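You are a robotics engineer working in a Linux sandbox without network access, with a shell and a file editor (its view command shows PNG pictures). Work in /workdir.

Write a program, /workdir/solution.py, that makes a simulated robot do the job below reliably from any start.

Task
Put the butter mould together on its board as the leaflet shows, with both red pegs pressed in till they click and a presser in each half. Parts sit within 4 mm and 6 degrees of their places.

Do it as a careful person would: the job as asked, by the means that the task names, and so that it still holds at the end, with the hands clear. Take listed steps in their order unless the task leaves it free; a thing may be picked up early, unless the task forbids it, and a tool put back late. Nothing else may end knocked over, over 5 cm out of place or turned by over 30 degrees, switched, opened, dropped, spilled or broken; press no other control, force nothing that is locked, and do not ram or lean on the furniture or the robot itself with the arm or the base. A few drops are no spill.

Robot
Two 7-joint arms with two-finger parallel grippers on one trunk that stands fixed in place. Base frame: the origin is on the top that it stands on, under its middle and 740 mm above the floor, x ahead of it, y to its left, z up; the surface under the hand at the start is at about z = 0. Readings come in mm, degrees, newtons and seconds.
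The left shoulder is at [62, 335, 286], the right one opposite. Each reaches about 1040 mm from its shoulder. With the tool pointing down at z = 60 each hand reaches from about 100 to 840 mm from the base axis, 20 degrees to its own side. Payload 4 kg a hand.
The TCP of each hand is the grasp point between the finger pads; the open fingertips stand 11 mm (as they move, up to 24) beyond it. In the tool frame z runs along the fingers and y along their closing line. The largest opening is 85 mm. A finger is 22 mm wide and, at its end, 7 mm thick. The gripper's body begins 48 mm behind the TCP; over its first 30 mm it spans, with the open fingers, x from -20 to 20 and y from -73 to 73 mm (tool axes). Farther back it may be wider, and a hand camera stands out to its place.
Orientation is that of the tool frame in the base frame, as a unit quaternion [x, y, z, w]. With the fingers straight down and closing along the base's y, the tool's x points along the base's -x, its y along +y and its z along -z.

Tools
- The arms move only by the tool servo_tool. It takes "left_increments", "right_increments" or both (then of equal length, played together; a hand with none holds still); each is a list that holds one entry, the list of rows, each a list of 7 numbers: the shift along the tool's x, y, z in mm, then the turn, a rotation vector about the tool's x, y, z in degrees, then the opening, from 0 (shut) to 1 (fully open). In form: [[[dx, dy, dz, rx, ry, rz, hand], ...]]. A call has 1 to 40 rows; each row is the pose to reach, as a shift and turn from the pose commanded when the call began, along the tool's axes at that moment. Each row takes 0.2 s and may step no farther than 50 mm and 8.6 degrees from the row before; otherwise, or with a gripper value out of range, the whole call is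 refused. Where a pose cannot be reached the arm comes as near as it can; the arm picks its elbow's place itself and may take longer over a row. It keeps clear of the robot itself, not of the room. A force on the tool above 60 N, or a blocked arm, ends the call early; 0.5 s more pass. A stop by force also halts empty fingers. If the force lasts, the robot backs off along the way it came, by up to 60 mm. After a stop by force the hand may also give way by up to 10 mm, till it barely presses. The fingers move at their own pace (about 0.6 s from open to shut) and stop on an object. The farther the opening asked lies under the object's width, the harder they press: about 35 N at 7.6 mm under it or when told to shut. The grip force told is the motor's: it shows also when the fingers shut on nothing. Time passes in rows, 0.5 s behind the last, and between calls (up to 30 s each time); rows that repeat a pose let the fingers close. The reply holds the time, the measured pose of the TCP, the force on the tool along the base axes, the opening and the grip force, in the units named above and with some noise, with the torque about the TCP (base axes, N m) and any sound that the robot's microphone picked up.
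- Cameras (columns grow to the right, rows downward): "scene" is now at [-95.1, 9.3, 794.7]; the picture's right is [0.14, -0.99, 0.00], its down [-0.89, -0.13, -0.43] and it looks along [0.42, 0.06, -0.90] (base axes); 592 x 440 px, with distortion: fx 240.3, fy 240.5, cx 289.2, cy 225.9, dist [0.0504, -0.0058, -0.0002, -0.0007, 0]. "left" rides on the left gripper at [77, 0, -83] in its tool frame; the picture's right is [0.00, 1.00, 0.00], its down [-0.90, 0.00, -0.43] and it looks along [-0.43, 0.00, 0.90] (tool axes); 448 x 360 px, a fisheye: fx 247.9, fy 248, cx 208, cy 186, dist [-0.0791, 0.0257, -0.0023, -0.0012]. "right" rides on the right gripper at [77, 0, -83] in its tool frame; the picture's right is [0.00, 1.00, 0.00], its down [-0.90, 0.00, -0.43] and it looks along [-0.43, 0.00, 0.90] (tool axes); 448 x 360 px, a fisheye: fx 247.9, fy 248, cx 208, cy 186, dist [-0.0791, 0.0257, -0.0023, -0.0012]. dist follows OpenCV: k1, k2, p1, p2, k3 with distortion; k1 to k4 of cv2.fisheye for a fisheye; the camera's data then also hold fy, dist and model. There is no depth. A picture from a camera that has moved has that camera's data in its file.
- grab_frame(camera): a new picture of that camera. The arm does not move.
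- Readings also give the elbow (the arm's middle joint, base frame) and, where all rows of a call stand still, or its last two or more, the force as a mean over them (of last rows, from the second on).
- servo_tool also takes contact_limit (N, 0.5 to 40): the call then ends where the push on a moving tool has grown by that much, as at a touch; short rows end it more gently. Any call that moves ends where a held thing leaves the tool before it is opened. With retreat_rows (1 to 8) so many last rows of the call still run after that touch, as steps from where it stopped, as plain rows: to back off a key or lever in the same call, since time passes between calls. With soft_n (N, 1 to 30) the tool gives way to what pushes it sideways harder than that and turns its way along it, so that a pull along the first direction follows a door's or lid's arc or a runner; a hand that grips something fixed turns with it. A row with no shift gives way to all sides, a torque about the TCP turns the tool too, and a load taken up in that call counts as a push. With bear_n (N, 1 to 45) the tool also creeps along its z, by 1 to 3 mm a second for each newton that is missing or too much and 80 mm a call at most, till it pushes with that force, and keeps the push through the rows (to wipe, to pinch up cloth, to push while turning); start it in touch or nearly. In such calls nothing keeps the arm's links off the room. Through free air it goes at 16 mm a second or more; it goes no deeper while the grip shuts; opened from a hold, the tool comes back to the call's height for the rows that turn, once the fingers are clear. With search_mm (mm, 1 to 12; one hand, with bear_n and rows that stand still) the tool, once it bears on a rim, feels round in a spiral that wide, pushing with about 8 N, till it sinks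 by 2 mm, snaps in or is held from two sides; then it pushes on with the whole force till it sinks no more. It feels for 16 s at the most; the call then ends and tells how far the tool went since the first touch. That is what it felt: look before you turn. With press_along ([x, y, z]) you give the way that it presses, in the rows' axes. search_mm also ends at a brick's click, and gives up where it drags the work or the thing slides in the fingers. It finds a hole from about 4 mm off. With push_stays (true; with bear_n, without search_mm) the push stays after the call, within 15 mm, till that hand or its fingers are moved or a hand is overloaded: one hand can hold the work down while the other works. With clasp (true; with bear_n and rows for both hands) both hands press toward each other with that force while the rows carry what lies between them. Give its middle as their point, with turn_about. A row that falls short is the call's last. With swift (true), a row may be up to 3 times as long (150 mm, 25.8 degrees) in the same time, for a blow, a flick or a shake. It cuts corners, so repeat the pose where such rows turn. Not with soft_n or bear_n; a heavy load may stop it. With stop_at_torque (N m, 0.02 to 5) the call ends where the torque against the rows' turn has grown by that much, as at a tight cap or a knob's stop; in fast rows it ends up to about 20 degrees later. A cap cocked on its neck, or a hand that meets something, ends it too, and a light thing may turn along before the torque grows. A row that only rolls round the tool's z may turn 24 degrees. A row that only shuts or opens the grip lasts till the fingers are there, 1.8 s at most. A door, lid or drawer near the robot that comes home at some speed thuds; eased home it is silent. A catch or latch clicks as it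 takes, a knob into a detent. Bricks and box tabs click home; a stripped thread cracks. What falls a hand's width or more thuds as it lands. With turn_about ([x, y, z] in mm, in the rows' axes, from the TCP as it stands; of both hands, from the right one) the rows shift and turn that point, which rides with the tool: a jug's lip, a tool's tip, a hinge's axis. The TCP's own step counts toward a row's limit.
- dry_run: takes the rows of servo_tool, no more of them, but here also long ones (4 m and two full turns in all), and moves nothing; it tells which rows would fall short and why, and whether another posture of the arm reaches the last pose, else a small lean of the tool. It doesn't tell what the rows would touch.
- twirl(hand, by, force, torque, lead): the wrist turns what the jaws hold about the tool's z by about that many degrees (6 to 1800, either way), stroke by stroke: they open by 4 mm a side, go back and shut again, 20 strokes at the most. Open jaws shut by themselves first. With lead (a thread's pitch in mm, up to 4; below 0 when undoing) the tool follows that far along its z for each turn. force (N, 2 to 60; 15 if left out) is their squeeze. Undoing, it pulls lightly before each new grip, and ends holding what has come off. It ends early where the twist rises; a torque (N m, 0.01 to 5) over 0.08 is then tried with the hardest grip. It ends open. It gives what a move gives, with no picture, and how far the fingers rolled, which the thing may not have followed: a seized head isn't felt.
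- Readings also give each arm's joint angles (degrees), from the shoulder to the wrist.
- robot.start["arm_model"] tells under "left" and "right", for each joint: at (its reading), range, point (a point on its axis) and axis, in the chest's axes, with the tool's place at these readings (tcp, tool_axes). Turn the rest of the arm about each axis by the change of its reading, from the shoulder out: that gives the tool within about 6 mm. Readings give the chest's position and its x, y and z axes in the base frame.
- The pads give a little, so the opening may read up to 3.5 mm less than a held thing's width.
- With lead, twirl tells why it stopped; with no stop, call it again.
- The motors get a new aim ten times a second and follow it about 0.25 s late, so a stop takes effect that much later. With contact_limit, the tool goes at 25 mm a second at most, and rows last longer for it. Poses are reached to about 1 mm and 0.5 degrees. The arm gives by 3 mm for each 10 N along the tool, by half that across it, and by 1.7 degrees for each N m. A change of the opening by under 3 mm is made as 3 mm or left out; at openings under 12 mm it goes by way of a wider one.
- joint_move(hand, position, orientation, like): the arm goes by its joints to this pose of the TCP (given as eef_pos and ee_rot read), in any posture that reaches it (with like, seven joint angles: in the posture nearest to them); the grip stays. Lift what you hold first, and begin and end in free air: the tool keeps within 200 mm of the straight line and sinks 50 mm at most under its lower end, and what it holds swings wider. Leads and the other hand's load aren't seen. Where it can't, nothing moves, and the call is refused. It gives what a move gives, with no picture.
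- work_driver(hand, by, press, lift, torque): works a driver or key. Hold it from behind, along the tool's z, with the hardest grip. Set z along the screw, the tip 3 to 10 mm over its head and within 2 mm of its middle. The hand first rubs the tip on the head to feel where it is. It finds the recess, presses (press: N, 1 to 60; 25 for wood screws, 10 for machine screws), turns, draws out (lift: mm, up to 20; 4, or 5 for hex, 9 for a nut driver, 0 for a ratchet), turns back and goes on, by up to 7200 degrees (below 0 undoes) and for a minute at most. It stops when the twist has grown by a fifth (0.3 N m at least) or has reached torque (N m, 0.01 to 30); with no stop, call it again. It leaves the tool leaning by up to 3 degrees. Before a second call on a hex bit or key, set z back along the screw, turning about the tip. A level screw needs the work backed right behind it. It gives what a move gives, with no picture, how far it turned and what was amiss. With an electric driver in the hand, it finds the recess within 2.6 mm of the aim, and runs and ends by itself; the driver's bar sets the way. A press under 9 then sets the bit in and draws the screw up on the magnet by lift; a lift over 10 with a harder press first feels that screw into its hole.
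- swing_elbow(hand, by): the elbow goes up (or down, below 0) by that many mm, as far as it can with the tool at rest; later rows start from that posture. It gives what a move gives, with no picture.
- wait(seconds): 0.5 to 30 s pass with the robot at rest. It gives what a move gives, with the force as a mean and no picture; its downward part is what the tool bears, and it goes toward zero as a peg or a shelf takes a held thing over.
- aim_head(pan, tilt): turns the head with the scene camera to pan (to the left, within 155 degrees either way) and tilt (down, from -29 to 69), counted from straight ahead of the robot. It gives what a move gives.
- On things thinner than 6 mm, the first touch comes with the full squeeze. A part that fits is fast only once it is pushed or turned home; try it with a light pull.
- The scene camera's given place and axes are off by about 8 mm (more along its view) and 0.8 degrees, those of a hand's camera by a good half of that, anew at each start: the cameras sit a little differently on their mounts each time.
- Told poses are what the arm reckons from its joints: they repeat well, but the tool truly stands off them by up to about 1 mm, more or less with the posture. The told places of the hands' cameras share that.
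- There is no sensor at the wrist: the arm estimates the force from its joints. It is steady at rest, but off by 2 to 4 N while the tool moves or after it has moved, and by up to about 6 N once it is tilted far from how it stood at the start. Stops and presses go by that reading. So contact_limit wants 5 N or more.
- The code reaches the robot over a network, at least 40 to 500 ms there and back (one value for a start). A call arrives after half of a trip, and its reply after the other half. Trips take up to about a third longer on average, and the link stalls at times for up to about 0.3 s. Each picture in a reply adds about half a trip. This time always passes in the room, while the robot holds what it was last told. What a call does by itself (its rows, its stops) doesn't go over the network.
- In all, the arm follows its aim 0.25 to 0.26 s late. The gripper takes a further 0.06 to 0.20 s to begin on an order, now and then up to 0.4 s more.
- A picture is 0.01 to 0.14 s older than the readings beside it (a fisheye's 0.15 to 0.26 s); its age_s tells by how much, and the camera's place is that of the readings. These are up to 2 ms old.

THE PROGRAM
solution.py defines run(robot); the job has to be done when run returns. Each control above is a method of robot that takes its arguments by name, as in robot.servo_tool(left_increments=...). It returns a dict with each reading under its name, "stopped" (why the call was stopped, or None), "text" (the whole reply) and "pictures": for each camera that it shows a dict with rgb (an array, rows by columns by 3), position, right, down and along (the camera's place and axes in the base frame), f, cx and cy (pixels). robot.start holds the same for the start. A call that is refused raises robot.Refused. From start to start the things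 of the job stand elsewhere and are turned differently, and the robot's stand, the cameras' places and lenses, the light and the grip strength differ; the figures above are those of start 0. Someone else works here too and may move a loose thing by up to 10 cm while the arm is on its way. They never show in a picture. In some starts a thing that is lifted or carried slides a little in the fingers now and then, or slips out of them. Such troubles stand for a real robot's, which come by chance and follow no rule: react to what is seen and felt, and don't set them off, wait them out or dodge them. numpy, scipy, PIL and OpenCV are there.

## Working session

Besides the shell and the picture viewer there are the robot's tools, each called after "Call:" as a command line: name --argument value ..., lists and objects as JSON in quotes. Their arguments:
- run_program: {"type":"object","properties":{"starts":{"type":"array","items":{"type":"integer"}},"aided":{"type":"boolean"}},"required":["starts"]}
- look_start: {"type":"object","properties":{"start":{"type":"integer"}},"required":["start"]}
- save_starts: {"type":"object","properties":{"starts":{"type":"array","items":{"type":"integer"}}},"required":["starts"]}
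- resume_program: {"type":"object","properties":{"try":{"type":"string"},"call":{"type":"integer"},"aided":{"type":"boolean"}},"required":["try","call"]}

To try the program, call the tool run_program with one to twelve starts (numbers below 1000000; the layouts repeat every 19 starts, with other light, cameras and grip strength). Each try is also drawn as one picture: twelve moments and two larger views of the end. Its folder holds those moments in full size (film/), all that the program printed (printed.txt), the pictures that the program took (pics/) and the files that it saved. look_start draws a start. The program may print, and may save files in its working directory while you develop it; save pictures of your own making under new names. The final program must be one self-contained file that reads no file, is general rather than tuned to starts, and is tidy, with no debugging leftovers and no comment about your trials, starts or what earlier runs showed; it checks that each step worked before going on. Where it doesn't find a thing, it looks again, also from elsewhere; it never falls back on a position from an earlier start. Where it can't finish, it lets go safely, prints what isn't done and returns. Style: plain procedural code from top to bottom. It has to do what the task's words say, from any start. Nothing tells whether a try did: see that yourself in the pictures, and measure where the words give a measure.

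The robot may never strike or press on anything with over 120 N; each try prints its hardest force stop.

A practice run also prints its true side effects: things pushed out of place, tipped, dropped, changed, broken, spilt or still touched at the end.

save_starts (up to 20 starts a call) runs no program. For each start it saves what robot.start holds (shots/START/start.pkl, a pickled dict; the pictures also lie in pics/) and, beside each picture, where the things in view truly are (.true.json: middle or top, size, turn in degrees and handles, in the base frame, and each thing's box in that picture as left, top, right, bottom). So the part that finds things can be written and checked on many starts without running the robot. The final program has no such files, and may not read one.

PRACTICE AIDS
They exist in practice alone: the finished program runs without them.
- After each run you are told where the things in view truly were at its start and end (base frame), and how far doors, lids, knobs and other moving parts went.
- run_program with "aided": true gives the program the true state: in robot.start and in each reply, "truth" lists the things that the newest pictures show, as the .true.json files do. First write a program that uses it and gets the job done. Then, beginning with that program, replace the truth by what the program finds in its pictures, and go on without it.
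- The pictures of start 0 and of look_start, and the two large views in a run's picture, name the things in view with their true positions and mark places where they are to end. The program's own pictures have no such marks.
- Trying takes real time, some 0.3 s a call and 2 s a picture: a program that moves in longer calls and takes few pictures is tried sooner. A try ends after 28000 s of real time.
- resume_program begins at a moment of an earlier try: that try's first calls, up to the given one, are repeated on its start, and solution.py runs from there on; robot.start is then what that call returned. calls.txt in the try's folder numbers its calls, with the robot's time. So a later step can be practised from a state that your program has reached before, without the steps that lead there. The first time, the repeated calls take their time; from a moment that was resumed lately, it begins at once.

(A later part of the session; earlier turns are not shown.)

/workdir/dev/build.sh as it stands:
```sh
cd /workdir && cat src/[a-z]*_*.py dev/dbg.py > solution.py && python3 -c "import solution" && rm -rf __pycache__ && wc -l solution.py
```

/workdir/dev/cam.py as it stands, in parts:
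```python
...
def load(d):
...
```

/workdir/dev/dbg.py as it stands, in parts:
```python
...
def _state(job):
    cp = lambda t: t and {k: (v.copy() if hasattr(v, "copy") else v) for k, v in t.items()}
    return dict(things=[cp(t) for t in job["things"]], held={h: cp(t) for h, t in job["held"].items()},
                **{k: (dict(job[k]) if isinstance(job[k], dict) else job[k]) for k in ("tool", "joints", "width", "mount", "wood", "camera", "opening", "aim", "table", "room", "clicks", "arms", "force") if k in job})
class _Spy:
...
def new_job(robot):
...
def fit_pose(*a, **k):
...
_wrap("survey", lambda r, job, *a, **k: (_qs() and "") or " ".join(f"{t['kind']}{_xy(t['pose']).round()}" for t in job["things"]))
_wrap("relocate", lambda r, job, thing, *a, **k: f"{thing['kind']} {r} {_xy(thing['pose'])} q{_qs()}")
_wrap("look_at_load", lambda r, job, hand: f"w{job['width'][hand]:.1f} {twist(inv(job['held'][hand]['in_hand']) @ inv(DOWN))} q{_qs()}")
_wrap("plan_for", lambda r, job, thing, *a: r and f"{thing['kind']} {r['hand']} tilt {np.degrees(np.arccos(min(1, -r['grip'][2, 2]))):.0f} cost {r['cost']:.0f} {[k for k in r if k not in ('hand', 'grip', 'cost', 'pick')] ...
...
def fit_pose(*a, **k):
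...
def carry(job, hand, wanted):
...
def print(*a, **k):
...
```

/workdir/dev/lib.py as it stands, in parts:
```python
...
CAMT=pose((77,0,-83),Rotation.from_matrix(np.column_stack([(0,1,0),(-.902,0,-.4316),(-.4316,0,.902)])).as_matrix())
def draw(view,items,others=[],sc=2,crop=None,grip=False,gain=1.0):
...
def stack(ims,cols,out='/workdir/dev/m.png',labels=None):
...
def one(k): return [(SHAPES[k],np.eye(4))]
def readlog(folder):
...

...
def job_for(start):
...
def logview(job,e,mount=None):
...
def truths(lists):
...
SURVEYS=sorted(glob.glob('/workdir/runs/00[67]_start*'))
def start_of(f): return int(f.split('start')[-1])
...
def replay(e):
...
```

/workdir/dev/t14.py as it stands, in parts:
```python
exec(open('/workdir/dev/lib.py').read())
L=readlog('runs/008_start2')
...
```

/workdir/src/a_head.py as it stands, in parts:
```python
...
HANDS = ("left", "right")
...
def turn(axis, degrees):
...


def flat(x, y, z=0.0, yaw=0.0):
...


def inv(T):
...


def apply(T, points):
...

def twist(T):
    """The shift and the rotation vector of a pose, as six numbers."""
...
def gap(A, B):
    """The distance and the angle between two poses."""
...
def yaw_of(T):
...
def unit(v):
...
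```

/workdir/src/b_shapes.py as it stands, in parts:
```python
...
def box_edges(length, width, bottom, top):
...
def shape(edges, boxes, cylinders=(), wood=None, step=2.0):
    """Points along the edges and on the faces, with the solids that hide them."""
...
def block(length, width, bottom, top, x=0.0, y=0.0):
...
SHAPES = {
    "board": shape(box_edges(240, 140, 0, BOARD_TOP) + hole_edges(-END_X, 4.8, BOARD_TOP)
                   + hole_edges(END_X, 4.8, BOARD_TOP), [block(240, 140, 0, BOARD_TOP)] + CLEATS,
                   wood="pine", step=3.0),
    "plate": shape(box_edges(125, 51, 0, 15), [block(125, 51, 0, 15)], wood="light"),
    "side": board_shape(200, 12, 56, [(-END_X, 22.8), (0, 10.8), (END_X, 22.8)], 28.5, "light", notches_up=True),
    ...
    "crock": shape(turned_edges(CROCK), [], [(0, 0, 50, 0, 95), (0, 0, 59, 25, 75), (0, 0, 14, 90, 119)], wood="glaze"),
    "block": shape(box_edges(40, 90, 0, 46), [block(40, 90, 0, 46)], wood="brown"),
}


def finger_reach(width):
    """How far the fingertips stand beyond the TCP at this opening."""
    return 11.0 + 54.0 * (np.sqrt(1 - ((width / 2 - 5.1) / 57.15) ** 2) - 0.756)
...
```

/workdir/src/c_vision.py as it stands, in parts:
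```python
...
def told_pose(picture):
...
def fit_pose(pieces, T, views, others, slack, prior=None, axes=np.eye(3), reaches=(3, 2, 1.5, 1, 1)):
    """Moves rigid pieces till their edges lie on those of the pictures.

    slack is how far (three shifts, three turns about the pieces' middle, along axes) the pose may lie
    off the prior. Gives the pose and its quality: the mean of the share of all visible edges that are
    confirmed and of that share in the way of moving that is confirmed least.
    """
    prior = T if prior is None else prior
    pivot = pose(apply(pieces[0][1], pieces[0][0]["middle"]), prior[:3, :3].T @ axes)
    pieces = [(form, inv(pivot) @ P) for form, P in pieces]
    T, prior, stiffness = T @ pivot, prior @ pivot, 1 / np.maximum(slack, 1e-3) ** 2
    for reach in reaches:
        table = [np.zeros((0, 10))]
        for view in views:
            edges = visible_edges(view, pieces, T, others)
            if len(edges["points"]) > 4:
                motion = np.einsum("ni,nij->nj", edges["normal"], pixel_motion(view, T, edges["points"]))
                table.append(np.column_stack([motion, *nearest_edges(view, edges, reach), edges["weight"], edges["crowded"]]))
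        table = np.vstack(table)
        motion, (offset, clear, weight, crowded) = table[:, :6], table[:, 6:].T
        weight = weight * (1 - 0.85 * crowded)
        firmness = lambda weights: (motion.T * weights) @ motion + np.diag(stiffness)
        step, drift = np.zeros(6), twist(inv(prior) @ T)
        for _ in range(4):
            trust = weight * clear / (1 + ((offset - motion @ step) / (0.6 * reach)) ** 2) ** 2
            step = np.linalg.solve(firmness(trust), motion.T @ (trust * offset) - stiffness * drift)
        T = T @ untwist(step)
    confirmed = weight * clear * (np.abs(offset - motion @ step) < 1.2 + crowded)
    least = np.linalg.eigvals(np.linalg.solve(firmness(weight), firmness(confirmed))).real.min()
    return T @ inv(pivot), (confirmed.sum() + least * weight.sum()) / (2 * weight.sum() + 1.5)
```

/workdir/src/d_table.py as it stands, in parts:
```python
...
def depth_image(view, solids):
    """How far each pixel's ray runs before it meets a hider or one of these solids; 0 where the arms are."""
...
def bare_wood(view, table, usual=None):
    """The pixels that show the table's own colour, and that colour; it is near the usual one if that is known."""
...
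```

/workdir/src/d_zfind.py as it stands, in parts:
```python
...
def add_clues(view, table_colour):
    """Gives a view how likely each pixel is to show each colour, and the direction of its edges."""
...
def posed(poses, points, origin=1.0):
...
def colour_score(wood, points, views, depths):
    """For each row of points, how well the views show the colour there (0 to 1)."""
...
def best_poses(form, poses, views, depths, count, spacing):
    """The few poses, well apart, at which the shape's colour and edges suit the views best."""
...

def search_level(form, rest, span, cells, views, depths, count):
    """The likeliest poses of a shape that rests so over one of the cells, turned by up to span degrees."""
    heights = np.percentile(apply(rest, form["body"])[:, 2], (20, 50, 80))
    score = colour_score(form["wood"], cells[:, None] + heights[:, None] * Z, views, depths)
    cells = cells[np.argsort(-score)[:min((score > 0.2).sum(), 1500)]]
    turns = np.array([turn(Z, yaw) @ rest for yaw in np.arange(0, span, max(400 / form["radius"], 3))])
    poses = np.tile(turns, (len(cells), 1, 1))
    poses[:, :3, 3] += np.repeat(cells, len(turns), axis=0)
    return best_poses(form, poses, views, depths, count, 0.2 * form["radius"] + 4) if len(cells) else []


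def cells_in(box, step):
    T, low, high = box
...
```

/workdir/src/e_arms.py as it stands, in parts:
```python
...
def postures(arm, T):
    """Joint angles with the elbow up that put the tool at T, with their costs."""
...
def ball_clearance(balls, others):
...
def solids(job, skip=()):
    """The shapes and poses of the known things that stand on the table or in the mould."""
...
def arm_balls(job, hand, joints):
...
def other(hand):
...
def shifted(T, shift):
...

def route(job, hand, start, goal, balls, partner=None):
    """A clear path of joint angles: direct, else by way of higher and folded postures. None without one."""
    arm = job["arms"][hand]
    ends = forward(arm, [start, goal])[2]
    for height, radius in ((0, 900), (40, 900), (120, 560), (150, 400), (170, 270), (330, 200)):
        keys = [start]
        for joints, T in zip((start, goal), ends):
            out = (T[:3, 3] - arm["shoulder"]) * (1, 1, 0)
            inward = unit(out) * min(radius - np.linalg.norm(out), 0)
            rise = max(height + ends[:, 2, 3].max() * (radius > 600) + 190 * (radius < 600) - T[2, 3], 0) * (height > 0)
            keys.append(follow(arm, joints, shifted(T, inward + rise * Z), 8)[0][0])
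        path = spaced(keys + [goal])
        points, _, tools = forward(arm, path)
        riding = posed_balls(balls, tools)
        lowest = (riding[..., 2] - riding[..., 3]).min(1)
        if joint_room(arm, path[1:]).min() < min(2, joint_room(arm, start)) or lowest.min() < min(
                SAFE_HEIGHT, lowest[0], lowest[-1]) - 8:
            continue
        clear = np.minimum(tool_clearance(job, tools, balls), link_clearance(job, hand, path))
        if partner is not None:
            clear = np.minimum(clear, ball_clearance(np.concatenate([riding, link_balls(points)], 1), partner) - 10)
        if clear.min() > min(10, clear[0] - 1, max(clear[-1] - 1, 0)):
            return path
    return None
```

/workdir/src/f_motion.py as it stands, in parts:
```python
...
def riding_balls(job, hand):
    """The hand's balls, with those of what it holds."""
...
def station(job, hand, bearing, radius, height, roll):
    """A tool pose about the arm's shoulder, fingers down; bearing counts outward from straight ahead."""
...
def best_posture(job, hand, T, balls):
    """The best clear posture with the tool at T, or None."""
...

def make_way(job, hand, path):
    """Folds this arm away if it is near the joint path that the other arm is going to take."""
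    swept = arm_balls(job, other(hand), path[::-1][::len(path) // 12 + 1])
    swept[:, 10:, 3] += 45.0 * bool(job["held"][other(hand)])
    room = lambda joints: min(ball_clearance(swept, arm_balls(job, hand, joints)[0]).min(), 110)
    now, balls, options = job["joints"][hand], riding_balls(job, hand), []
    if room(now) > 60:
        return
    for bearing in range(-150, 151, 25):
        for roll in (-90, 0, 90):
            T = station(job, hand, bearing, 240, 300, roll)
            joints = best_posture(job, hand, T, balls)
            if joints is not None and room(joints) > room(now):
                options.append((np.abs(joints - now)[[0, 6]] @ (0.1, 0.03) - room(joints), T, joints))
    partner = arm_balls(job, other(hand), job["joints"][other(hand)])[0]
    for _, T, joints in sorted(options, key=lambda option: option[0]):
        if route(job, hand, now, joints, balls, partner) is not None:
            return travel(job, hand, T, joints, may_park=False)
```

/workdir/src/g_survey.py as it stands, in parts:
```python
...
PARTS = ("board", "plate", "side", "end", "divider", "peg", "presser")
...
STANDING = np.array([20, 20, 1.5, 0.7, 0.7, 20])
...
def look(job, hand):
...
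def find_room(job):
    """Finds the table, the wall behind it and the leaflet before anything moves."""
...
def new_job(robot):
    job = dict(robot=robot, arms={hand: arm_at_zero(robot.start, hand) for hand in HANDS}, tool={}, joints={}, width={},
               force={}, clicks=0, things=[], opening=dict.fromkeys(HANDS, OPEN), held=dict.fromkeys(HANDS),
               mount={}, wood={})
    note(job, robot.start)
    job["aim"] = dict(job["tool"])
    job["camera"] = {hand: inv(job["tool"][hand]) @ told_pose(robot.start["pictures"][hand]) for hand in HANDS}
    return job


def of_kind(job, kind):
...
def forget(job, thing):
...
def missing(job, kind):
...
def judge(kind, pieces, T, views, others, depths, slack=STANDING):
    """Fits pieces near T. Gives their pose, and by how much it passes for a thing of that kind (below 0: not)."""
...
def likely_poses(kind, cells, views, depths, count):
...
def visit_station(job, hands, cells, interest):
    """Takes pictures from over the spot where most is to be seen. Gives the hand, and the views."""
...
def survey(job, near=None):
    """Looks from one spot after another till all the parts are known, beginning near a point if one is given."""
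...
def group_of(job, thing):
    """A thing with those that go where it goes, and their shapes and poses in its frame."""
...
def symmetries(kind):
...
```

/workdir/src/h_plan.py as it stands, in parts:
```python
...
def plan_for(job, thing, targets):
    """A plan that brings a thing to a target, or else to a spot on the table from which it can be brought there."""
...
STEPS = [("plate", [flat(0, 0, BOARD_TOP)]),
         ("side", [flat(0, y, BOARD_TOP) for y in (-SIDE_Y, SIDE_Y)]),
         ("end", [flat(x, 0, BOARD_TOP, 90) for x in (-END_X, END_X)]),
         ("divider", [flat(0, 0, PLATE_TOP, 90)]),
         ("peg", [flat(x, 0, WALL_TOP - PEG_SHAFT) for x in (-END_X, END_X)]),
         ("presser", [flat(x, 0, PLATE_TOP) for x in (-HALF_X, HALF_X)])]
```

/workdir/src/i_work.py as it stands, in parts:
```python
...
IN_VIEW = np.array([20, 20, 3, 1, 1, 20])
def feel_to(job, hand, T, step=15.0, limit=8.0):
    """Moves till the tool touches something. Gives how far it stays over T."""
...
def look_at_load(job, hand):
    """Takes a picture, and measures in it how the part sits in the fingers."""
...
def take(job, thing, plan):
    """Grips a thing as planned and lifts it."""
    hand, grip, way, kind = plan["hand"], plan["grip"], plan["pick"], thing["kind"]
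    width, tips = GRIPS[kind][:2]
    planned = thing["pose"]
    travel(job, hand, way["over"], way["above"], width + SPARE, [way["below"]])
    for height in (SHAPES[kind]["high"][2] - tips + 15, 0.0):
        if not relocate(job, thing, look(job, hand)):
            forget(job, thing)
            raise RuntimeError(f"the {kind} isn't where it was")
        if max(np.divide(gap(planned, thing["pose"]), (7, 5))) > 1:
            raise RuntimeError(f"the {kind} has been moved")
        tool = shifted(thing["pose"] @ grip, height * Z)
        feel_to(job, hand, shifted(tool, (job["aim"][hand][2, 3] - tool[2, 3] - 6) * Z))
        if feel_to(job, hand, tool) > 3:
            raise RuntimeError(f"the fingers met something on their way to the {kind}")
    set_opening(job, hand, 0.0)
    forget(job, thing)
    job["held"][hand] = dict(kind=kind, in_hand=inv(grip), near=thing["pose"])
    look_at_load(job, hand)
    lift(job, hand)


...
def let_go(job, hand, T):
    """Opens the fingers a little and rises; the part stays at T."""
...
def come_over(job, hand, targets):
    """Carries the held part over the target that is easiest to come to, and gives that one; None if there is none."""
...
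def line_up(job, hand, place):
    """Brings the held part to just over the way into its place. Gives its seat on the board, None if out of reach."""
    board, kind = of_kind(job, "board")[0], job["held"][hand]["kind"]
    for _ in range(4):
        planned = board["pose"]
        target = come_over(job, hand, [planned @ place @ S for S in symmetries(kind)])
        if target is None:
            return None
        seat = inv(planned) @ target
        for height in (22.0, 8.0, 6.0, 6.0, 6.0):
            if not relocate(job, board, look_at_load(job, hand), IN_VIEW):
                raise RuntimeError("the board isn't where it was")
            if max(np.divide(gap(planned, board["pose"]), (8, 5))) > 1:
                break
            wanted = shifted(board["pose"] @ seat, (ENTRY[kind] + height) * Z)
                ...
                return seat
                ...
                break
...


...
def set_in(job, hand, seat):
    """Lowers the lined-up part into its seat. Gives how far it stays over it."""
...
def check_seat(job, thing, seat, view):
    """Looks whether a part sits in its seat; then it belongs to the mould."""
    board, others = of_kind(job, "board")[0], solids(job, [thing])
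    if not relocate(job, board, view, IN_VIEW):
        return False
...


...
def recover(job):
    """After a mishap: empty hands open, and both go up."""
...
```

View /workdir/dev/m.png

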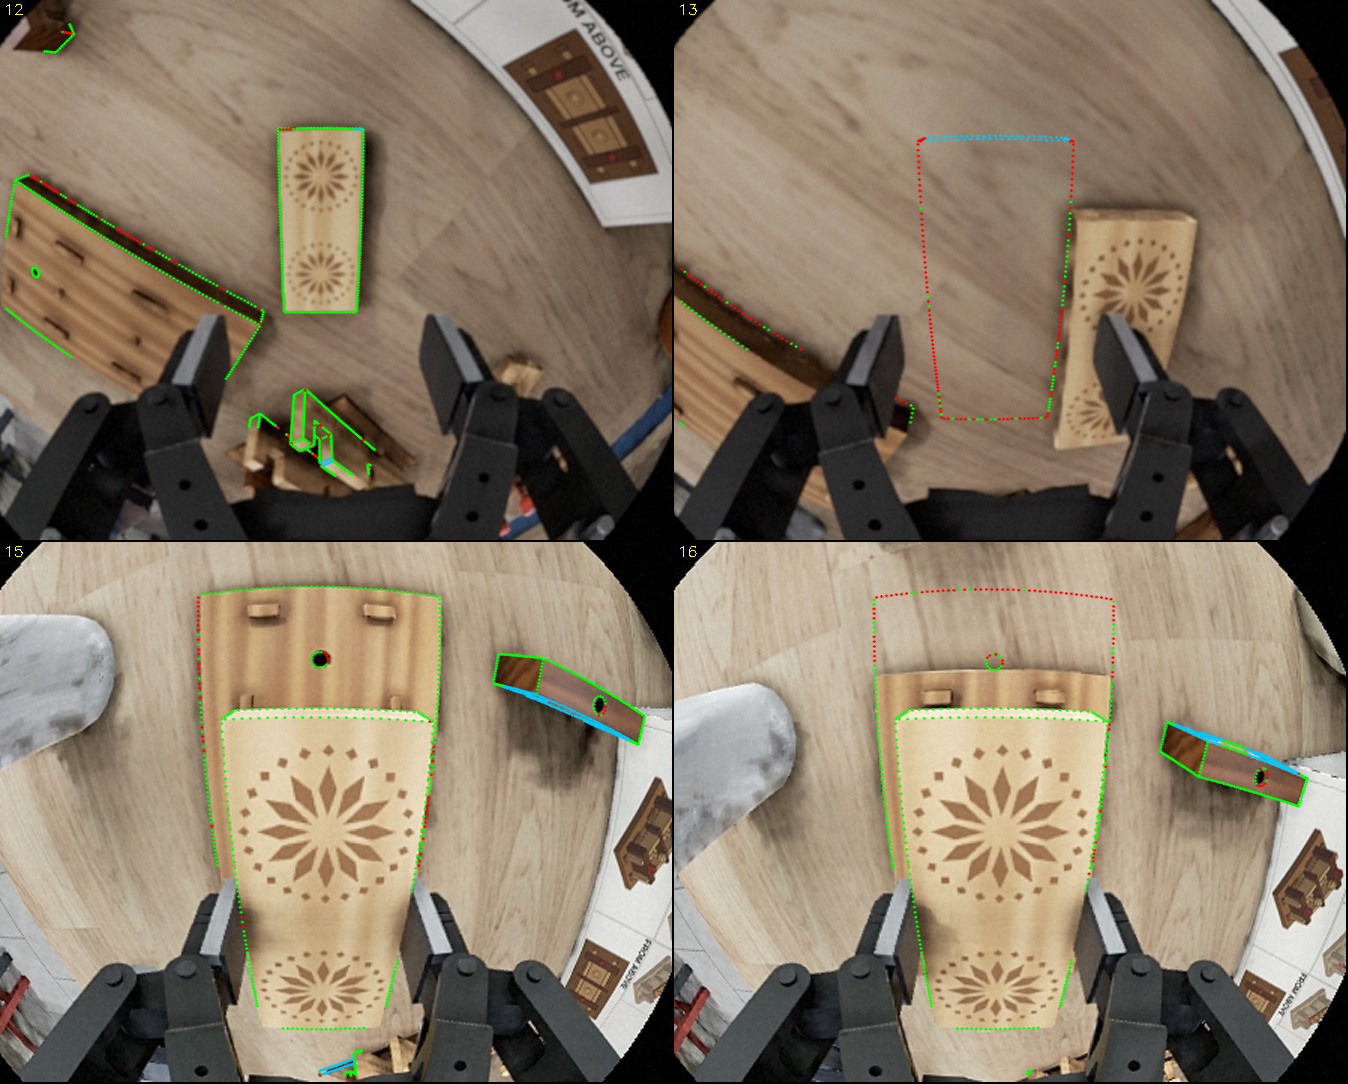

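```bash
cd /workdir && cat > dev/t16.py <<'E'
exec(open('/workdir/dev/lib.py').read())
L=readlog('runs/009_start3'); job,v=replay(L[15]); h='right'
v['hiders'].append((SHAPES['plate'],job['tool'][h]@job['held'][h]['in_hand']))
b=of_kind(job,'board')[0]; oth=solids(job,[b]); ims=[]
for T0 in (b['pose'],flat(235.9,257.5,-2,78.1)):
    T,q=fit_pose(one('board'),T0,[v],oth,IN_VIEW,reaches=(4,2.5,1.5,1,1)); print(twist(T),q)
    ims.append(draw(v,[(one('board'),T)],oth,sc=3)[:800,300:1000])
ims.append(draw(v,[],oth,sc=3)[:800,300:1000])
stack(ims,3)
E
python3 dev/t16.py
```

```text
[226.54 209.26  -1.17  -0.25  -0.13  78.58] 0.5240631124744468
[235.92 257.52  -2.44   0.76  -0.99  78.12] 0.6962496740931007
```

View /workdir/dev/m.png

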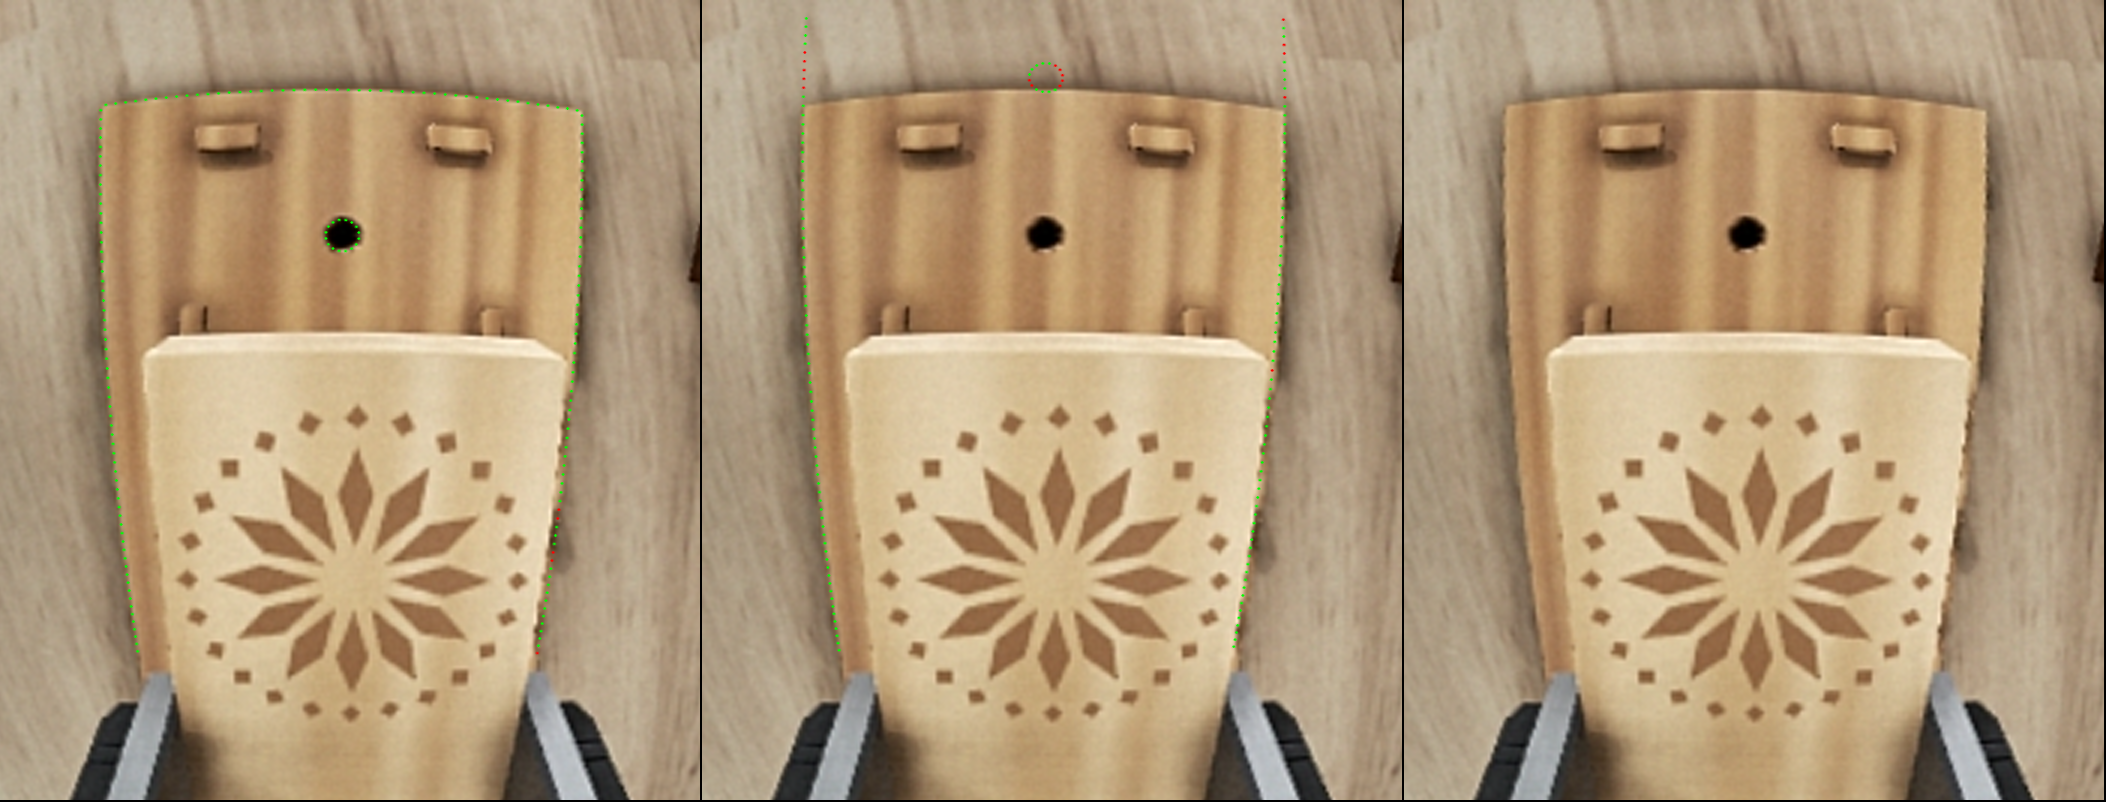

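```bash
cd /workdir && python3 - <<'E'
def sub(f,a,b):
    s=open(f).read(); assert s.count(a)==1,(f,a,s.count(a)); open(f,'w').write(s.replace(a,b))
sub('src/c_vision.py','''        firmness = lambda weights: (motion.T * weights) @ motion + np.diag(stiffness)
''','')
sub('src/c_vision.py','''step = np.linalg.solve(firmness(trust), motion.T @ (trust * offset) - stiffness * drift)''',
'''step = np.linalg.solve((motion.T * trust) @ motion + np.diag(stiffness), motion.T @ (trust * offset) - stiffness * drift)''')
sub('src/c_vision.py','''    least = np.linalg.eigvals(np.linalg.solve(firmness(weight), firmness(confirmed))).real.min()
''','''    shifts = unit(motion[:, :3])
    sizes, ways = np.linalg.eigh((shifts.T * weight) @ shifts)
    shifts = shifts @ ways[:, 1:] / np.sqrt(sizes[1:] + 0.015 * sizes.sum() + 0.3)
    least = np.linalg.eigvalsh((shifts.T * confirmed) @ shifts)[0]
''')
sub('src/c_vision.py','''confirmed and of that share in the way of moving that is confirmed least.''','''confirmed and of that share among the edges of the direction that is confirmed least.''')
E
python3 dev/t16.py; cat dev/t8.py
```

```text
[226.54 209.26  -1.17  -0.25  -0.13  78.58] 0.7872841101624357
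[235.92 257.52  -2.44   0.76  -0.99  78.12] 0.7913951534458482
exec(open('/workdir/dev/lib.py').read())
M=pickle.load(open('dev/mounts.pkl','rb'))
LEVEL=np.array([20,20,.01,.01,.01,20.])
R={}
for f in SURVEYS[int(sys.argv[1]):int(sys.argv[2])]:
    s=start_of(f); job=job_for(s); L=readlog(f); TR=truths([e['truth'] for e in L]); table=M[s,'table']
    t=time.time()
    V=[logview(job,e,M.get((s,e['camera']),np.zeros(6))) for e in L if e['camera']!='scene']
    for v in V: add_clues(v,bare_wood(v,table)[1])
    dep=[depth_image(v,[]) for v in V]; cells=cells_in(table,5.0)
    for k,z,span in (('board',0,180),('peg',6,1),('block',0,180),('end',0,180),('side',8,180),('divider',8,180),('plate',0,180),('presser',0,180)):
        t=time.time(); form=SHAPES[k]; out=[]
        B=search_level(form,flat(0,0,z),span,cells,V,dep,5); t1=time.time()-t
        for T in B:
            A,q=fit_pose(one(k),T,V,[],LEVEL,reaches=(4,2,1.2,1))
            c=colour_score(form['wood'],posed(A[None],form['body']),V,dep)[0]
            d=min([np.linalg.norm(A[:2,3]-T2[:2,3]) for k2,T2 in TR if k2==k or (k,k2)==('crock','jar')] or [999])
            yw=min([abs((yaw_of(A)-yaw_of(T2)+90)%180-90) for k2,T2 in TR if k2==k and np.linalg.norm(A[:2,3]-T2[:2,3])<4] or [99])
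            R.setdefault(k,[]).append((d<4 and (yw<3 or k=='peg'),d>60,q,c,s))

for k,r in R.items():
    r=np.array(r); t=r[r[:,0]>0]; f=r[r[:,1]>0]; n=r[(r[:,0]==0)&(r[:,1]==0)]
    print(k,len(t),'true q',np.sort(t[:,2])[:6],'c',np.sort(t[:,3])[:3],'\n    far q',np.sort(f[:,2])[::-1][:5],'near q',np.sort(n[:,2])[::-1][:5])
```

```bash
cd /workdir && python3 - <<'E'
def sub(f,a,b):
    s=open(f).read(); assert s.count(a)==1,(f,a,s.count(a)); open(f,'w').write(s.replace(a,b))
sub('src/c_vision.py','''    shifts = unit(motion[:, :3])
    sizes, ways = np.linalg.eigh((shifts.T * weight) @ shifts)
    shifts = shifts @ ways[:, 1:] / np.sqrt(sizes[1:] + 0.015 * sizes.sum() + 0.3)
''','''    shifts = unit(motion[:, :3] @ T[:2, :3].T)
    sizes, ways = np.linalg.eigh((shifts.T * weight) @ shifts)
    shifts = shifts @ ways / np.sqrt(sizes + 0.015 * sizes.sum() + 0.3)
''')
E
python3 dev/t16.py; cat > dev/t8.py <<'E'
exec(open('/workdir/dev/lib.py').read())
# detection: true and false qualities, with all survey views and with single views
M=pickle.load(open('dev/mounts.pkl','rb'))
R={}
for f in SURVEYS[int(sys.argv[1]):int(sys.argv[2])]:
    s=start_of(f); job=job_for(s); L=readlog(f); TR=truths([e['truth'] for e in L]); table=M[s,'table']
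    for e in L:
        if e['camera']!='scene': job['camera'][e['camera']]=inv(e['tool'])@told_pose(e['picture']) if 0 else CAMT
    V=[logview(job,e,M.get((s,e['camera']),np.zeros(6))) for e in L if e['camera']!='scene']
    for v in V: add_clues(v,bare_wood(v,table)[1])
    dep=[depth_image(v,[]) for v in V]; cells=cells_in(table,5.0)
    for k in ('board','peg','block','end','side','divider','plate','presser','rack'):
        form=SHAPES[k]
        for T in likely_poses(k,cells,V,dep,5):
            oth=[(SHAPES[k2],T2) for k2,T2 in TR if k2 in SHAPES and k2!=k and k in('rack','side','divider','block') and k2 in ('side','divider','peg')]
            A,q=fit_pose(one(k),T,V,oth,STANDING*(1,1,1,1,1,k!='peg'),reaches=(4,2.5,1.5,1,1))
            c=colour_score(form['wood'],posed(A[None],form['body']),V,dep)[0]
            d=min([np.linalg.norm(A[:2,3]-T2[:2,3]) for k2,T2 in TR if k2==k] or [999])
            yw=min([abs((yaw_of(A)-yaw_of(T2)+90)%180-90) for k2,T2 in TR if k2==k and np.linalg.norm(A[:2,3]-T2[:2,3])<4] or [99])
            R.setdefault(k,[]).append((d<4 and (yw<3 or k=='peg'),d>60,q,c,s))
for k,r in R.items():
    r=np.array(r); t=r[r[:,0]>0]; f=r[(r[:,1]>0)&(r[:,3]>.35)]; n=r[(r[:,0]==0)&(r[:,1]==0)&(r[:,3]>.35)]
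    print(k,len(t),'true q',np.sort(t[:,2])[:5],'c',np.sort(t[:,3])[:2],' far q',np.sort(f[:,2])[::-1][:3],'near q',np.sort(n[:,2])[::-1][:4])
E
(python3 dev/t8.py 0 5 > /tmp/a.txt 2>&1 & python3 dev/t8.py 5 11 > /tmp/b.txt 2>&1; wait); cat /tmp/a.txt /tmp/b.txt
```

```text
[226.54 209.26  -1.17  -0.25  -0.13  78.58] 0.7887061728024545
[235.92 257.52  -2.44   0.76  -0.99  78.12] 0.6074785179213817
board 5 true q [0.84 0.85 0.85 0.88 0.92] c [0.78 0.83]  far q [] near q [0.53 0.48 0.46 0.44]
peg 10 true q [0.61 0.62 0.63 0.66 0.66] c [0.55 0.6 ]  far q [] near q [0.44 0.43 0.42 0.42]
block 5 true q [0.75 0.81 0.82 0.84 0.86] c [0.54 0.59]  far q [0.61 0.56 0.56] near q [0.57 0.55 0.53 0.47]
end 11 true q [0.8  0.82 0.84 0.85 0.85] c [0.71 0.71]  far q [0.54 0.37] near q [0.54 0.54 0.54 0.53]
side 20 true q [0.65 0.73 0.76 0.77 0.82] c [0.72 0.73]  far q [0.66 0.55 0.53] near q [0.56 0.55 0.54 0.53]
divider 9 true q [0.55 0.7  0.74 0.78 0.78] c [0.68 0.69]  far q [0.78 0.7  0.68] near q [0.68 0.63 0.61 0.61]
plate 5 true q [0.87 0.87 0.88 0.88 0.91] c [0.62 0.8 ]  far q [0.59 0.51 0.5 ] near q [0.67 0.6  0.54 0.54]
presser 10 true q [0.81 0.81 0.82 0.84 0.84] c [0.79 0.82]  far q [0.66 0.57 0.56] near q [0.7  0.7  0.65 0.62]
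rack 2 true q [0.75 0.87] c [0.44 0.57]  far q [0.53 0.46 0.46] near q [0.66 0.63 0.57 0.54]
board 6 true q [0.82 0.82 0.86 0.87 0.88] c [0.83 0.84]  far q [] near q [0.41 0.4  0.39 0.38]
peg 12 true q [0.55 0.58 0.59 0.61 0.61] c [0.57 0.59]  far q [] near q [0.43 0.43 0.36]
block 5 true q [0.77 0.77 0.83 0.86 0.87] c [0.53 0.57]  far q [0.6  0.57 0.56] near q [0.62 0.55 0.51]
end 12 true q [0.76 0.79 0.82 0.84 0.84] c [0.71 0.71]  far q [0.49 0.43 0.33] near q [0.55 0.49 0.48 0.44]
side 24 true q [0.67 0.7  0.73 0.76 0.78] c [0.67 0.67]  far q [0.47 0.46 0.37] near q [0.57 0.57 0.56 0.54]
divider 11 true q [0.6  0.6  0.61 0.63 0.75] c [0.72 0.73]  far q [0.69 0.66 0.65] near q [0.64 0.63 0.58 0.56]
plate 6 true q [0.88 0.88 0.88 0.89 0.9 ] c [0.71 0.73]  far q [0.7  0.58 0.57] near q [0.64 0.6  0.58 0.56]
presser 11 true q [0.82 0.84 0.84 0.86 0.86] c [0.81 0.82]  far q [0.55 0.54 0.54] near q [0.7  0.62 0.62 0.62]
rack 2 true q [0.77 0.87] c [0.52 0.56]  far q [0.5  0.46 0.45] near q [0.58 0.58 0.56 0.52]
```

```bash
cd /workdir && cat > dev/t17.py <<'E'
exec(open('/workdir/dev/lib.py').read())
L=readlog('runs/009_start4'); job,v=replay(L[46])
print(job['joints'],{h:job['tool'][h][:3,3] for h in HANDS})
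th=of_kind(job,'divider')[0]; b=of_kind(job,'board')[0]
plan=plan_for(job,th,[b['pose']@STEPS[3][1][0]@S for S in symmetries('divider')])
h=plan['hand']; w=plan['pick']; print(h,w['above'],w['over'][:3,3])
balls=riding_balls(job,h); path=route(job,h,job['joints'][h],w['above'],balls); print(path is not None)
o=other(h)
swept=arm_balls(job,h,np.vstack([path,w['below']])[::-1][::len(path)//12+1])
room = lambda joints: min(ball_clearance(swept, arm_balls(job, o, joints)[0]).min(), 110)
print('now',room(job['joints'][o]))
partner=arm_balls(job,h,job['joints'][h])[0]
for bearing in range(-150,151,25):
  for roll in (-90,0,90):
    T=station(job,o,bearing,240,300,roll); j=best_posture(job,o,T,riding_balls(job,o))
    if j is not None: print(bearing,roll,round(room(j)),route(job,o,job['joints'][o],j,riding_balls(job,o),partner) is not None,route(job,o,job['joints'][o],j,riding_balls(job,o)) is not None,end=' | ')
print(ball_clearance(arm_balls(job,o,job['joints'][o]),partner))
E
python3 dev/t17.py
```

```text
{'left': array([106.5,  -9.5, -35.5, 114.5,  -5.7,  73.4, 100.2]), 'right': array([ 66.1,  45. , -20.5,  71.2,  15.9,  66.1, -77.8])} {'left': array([-147.7,  209.9,  300.1]), 'right': array([193.3, 229. , 151.2])}
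left [79.7  28.37  2.08 97.05 -5.37 41.08 13.56] [ 153.13 -191.36  173.27]
FalseTraceback (most recent call last):
  File "/workdir/dev/t17.py", line 9, in <module>
    swept=arm_balls(job,h,np.vstack([path,w['below']])[::-1][::len(path)//12+1])
                          ~~~~~~~~~^^^^^^^^^^^^^^^^^^^
    return _nx.concatenate(arrs, 0, dtype=dtype, casting=casting)
           ~~~~~~~~~~~~~~~^^^^^^^^^^^^^^^^^^^^^^^^^^^^^^^^^^^^^^^
ValueError: all the input array dimensions except for the concatenation axis must match exactly, but along dimension 1, the array at index 0 has size 1 and the array at index 1 has size 7
```

```bash
cd /workdir && cat > dev/ed.py <<'E'
def sub(f,a,b):
    f='/workdir/'+f; s=open(f).read(); assert s.count(a)==1,(f,a,s.count(a)); open(f,'w').write(s.replace(a,b))
def fn(f,name,new):
    """replace a top-level function"""
    import re
    f='/workdir/'+f; s=open(f).read()
    m=re.search(r'^def '+name+r'\(.*?(?=^\S|\Z)',s[:],re.S|re.M)
    assert m,(f,name)
    # extend over the def line itself
    i=s.index('def '+name+'('); j=i+4
    m=re.search(r'\n\n\n(?=\S)|\n\n(?=# ---)|\Z',s[j:]); j+=m.start()
    rest=s[j:]
    open(f,'w').write(s[:i]+new.strip('\n')+(rest if rest else '\n')) if new.strip() else open(f,'w').write(s[:i]+rest.lstrip('\n'))
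E
python3 - <<'E'
exec(open('/workdir/dev/ed.py').read())
# the board is known by its rim
sub('src/b_shapes.py','''    "block": shape(box_edges(40, 90, 0, 46), [block(40, 90, 0, 46)], wood="brown"),
}
''','''    "block": shape(box_edges(40, 90, 0, 46), [block(40, 90, 0, 46)], wood="brown"),
}
# The board's colour is judged on its rim, which the mould leaves bare.
SHAPES["board"]["body"] = np.random.default_rng(0).permutation(
    [(x, y, 16.0) for x in range(-110, 111, 20) for y in (-62, 62)] + [(x, y, 16.0) for x in (-113, 113) for y in range(-49, 50, 14)])
''')
fn('src/d_zfind.py','search_level','''
def search_level(form, rest, span, cells, views, depths, count):
    """The likeliest poses of a shape that rests so over one of the cells, turned by up to span degrees."""
    if len(cells) > 5000:
        heights = np.percentile(apply(rest, form["body"])[:, 2], (20, 50, 80))
        score = colour_score(form["wood"], cells[:, None] + heights[:, None] * Z, views, depths)
        cells = cells[np.argsort(-score)[:min((score > 0.2).sum(), 1500)]]
    turns = np.array([turn(Z, yaw) @ rest for yaw in np.arange(0, span, max(400 / form["radius"], 3))])
    poses = np.tile(turns, (len(cells), 1, 1))
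    poses[:, :3, 3] += np.repeat(cells, len(turns), axis=0)
    return best_poses(form, poses, views, depths, count, 0.2 * form["radius"] + 4) if len(cells) else []
''')
sub('src/e_arms.py','''def route(job, hand, start, goal, balls, partner=None):
    """A clear path of joint angles: direct, else by way of higher and folded postures. None without one."""''','''def leg(job, hand, start, goal, balls, partner):
    """A clear path of joint angles: direct, else by way of higher and folded postures. None without one."""''')
sub('src/f_motion.py','''def make_way(job, hand, path):''','''def route(job, hand, start, goal, balls, partner=None):
    """A clear path of joint angles, if need be by way of a posture near the shoulder. None without one."""
    path = leg(job, hand, start, goal, balls, partner)
    stations = [station(job, hand, bearing, 230, 300, roll) for bearing in (0, -40, 40, -75, 80) for roll in (0, -90, 90)]
    for T in stations if path is None else []:
        between = best_posture(job, hand, T, balls)
        first = None if between is None else leg(job, hand, start, between, balls, partner)
        second = None if first is None else leg(job, hand, between, goal, balls, partner)
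        if second is not None:
            return np.vstack([first, second[1:]])
    return path


def make_way(job, hand, path):''')
sub('src/f_motion.py','for bearing in range(-150, 151, 25):','for bearing in range(-75, 151, 25):')
sub('src/f_motion.py','if route(job, hand, now, joints, balls, partner) is not None:','if leg(job, hand, now, joints, balls, partner) is not None:')
fn('src/g_survey.py','relocate','''
def relocate(job, thing, views, slack=STANDING):
    """Fits a thing anew where it was, or else nearby. False if the views don't show it."""
    (group, pieces), kind, old = group_of(job, thing), thing["kind"], thing["pose"]
    others = solids(job, group)
    depths = [depth_image(view, others) for view in views]
    T, margin = judge(kind, pieces, old, views, others, depths, slack)
    fits = [(T, margin + 0.12 * (max(np.divide(gap(T, old), (5, 3))) < 1))]
    if fits[0][1] < 0.1:
        cells = cells_in((flat(*old[:2, 3]), (-130, -130), (130, 130)), 4.0)
        fits += [judge(kind, pieces, T @ S, views, others, depths, slack) for T in likely_poses(kind, cells, views, depths, 4)
                 for S in (symmetries(kind) if group[1:] else [np.eye(4)])]
    T, margin = max(fits, key=lambda fit: fit[1])
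    if margin < 0:
        return False
    thing["pose"] = T if group[1:] else min((T @ S for S in symmetries(kind)), key=lambda T: gap(T, old)[1])
    for rider in group[1:]:
        rider["pose"] = thing["pose"] @ rider["place"]
    return True


def look_again(job, thing):
    """Looks for a thing from over its last place, and else on the whole table."""
    near = thing["pose"][:3, 3]
    for _ in range(2):
        free = [hand for hand in HANDS if not job["held"][hand]]
        if relocate(job, thing, visit_station(job, free, near[None] * (1, 1, 0), np.ones(1))[1]):
            return
        near = near + (60, 0, 0)
    if group_of(job, thing)[0][1:]:
        raise RuntimeError("the mould isn't found")
    forget(job, thing)
    survey(job, near)
''')
sub('src/i_work.py','''        if not relocate(job, thing, look(job, hand)):
            forget(job, thing)
''','''        if not relocate(job, thing, [look(job, hand)]):
            job["doubted"].append(thing)
''')
sub('src/i_work.py','''            if not relocate(job, board, look_at_load(job, hand), IN_VIEW):
''','''            if not relocate(job, board, [look_at_load(job, hand)], IN_VIEW):
                job["doubted"].append(board)
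''')
sub('src/i_work.py','if not relocate(job, board, view, IN_VIEW):','if not relocate(job, board, [view], IN_VIEW):')
sub('src/g_survey.py','clicks=0, things=[],','clicks=0, things=[], doubted=[],')
fn('src/i_work.py','fill','''
def put_down(job, hand, targets):
    """Stands the held part on the table at one of the targets."""
    target = come_over(job, hand, targets)
    if target is None:
        raise RuntimeError("the part can't be put down")
    look_at_load(job, hand)
    feel_to(job, hand, shifted(carry(job, hand, target), 8 * Z))
    feel_to(job, hand, shifted(carry(job, hand, target), -4 * Z), step=3.0, limit=6.0)
    let_go(job, hand, target)


def fill(job, kind, place):
    """One attempt to bring a part of this kind into its place, or at least nearer to that."""
    while job["doubted"]:
        look_again(job, job["doubted"].pop())
    if any(missing(job, part) for part in PARTS):
        survey(job)
    board = of_kind(job, "board")[0]
    targets = [board["pose"] @ place @ S for S in symmetries(kind)]
    hand = next((hand for hand in HANDS if job["held"][hand]), None)
    if hand is None:
        plans = [(plan_for(job, thing, targets), thing) for thing in of_kind(job, kind) if "place" not in thing]
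        plans = [option for option in plans if option[0]]
        if not plans:
            raise RuntimeError(f"no hand can bring the {kind} to its place")
        plan, thing = min(plans, key=lambda option: option[0]["cost"])
        hand = plan["hand"]
        take(job, thing, plan)
        if "spot" in plan:
            return put_down(job, hand, plan["spot"])
    seat = line_up(job, hand, place)
    if seat is None:
        raise RuntimeError("out of reach")
    if set_in(job, hand, seat) > 3:
        raise RuntimeError(f"the {kind} doesn't go in")
    thing = let_go(job, hand, board["pose"] @ seat)
    if not check_seat(job, thing, seat, look(job, hand)):
        job["doubted"].append(thing)
        raise RuntimeError(f"the {kind} isn't seen in its seat")
''')
open('/workdir/src/z_run.py','w').write('''

def open_steps(job):
    """The kinds and places that are still to be filled, in the leaflet's order."""
    filled = [(thing["kind"], thing["place"]) for thing in job["things"] if "place" in thing]
    return [(kind, place) for kind, places in STEPS for place in places
            if not any(kind == k and gap(place, seat)[0] < 5 for k, seat in filled)]


def run(robot):
    job = new_job(robot)
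    find_room(job)
    survey(job)
    troubles = 0
    while open_steps(job) and troubles < 5:
        try:
            fill(job, *open_steps(job)[0])
        except (RuntimeError, robot.Refused) as trouble:
            print(trouble)
            troubles += 1
            recover(job)
''')
sub('dev/dbg.py','"clicks", "arms"','"clicks", "doubted", "arms"')
E
sh dev/build.sh; cat > dev/t17.py <<'E'
exec(open('/workdir/dev/lib.py').read())
L=readlog('runs/009_start4'); job,v=replay(L[46])
th=of_kind(job,'divider')[0]; b=of_kind(job,'board')[0]
plan=plan_for(job,th,[b['pose']@STEPS[3][1][0]@S for S in symmetries('divider')])
h=plan['hand']; w=plan['pick']; t=time.time()
balls=riding_balls(job,h); path=route(job,h,job['joints'][h],w['above'],balls); print(path is not None,time.time()-t)
# relocation of the board in all line-up pictures
for r in ('009_start2','009_start3','009_start4'):
    for i,e in enumerate(readlog('runs/'+r)):
        if 'look_at_load' in e['stack'] or 'fill' in e['stack'][-2:]:
            job,v=replay(e); h=e['camera']; b=of_kind(job,'board')[0]; old=b['pose']
            if np.linalg.norm((job['tool'][h]-old)[:2,3])>130: continue
            if job['held'][h]: v['hiders'].append((SHAPES[job['held'][h]['kind']],job['tool'][h]@job['held'][h]['in_hand']))
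            g,p=group_of(job,b); oth=solids(job,g); T,m=judge('board',p,old,[v],oth,[depth_image(v,oth)],IN_VIEW)
            c=colour_score('pine',posed(T[None],SHAPES['board']['body']),[v],[depth_image(v,oth)])[0]
            print(i,round(m,2),round(c,2),end=' | ')
    print()
E
python3 dev/t17.py
```

```text
1573 solution.py
True 0.2969653606414795
19 0.26 0.83 | 20 0.18 0.83 | 21 0.21 0.82 | 22 0.25 0.85 | 26 0.28 0.85 | 27 0.23 0.83 | 28 0.26 0.82 | 29 0.27 0.82 | 33 0.22 0.82 | 34 0.23 0.71 | 35 0.2 0.69 | 36 0.11 0.64 | 40 0.22 0.61 | 41 0.22 0.66 | 42 0.23 0.65 | 43 0.23 0.57 | 47 0.21 0.63 | 
15 0.13 0.79 | 16 -1.0 0.31 | 
15 0.27 0.81 | 16 0.2 0.79 | 17 0.12 0.78 | 18 0.25 0.84 | 22 0.26 0.85 | 23 0.26 0.84 | 24 0.23 0.84 | 25 0.24 0.85 | 29 0.19 0.79 | 30 0.19 0.64 | 31 0.15 0.6 | 32 0.15 0.65 | 36 0.2 0.65 | 37 0.19 0.69 | 38 0.21 0.69 | 39 0.17 0.57 | 42 0.11 0.66 | 43 0.17 0.65 | 44 0.15 0.71 | 45 0.15 0.74 | 46 0.14 0.69 | 50 0.18 0.51 | 
```

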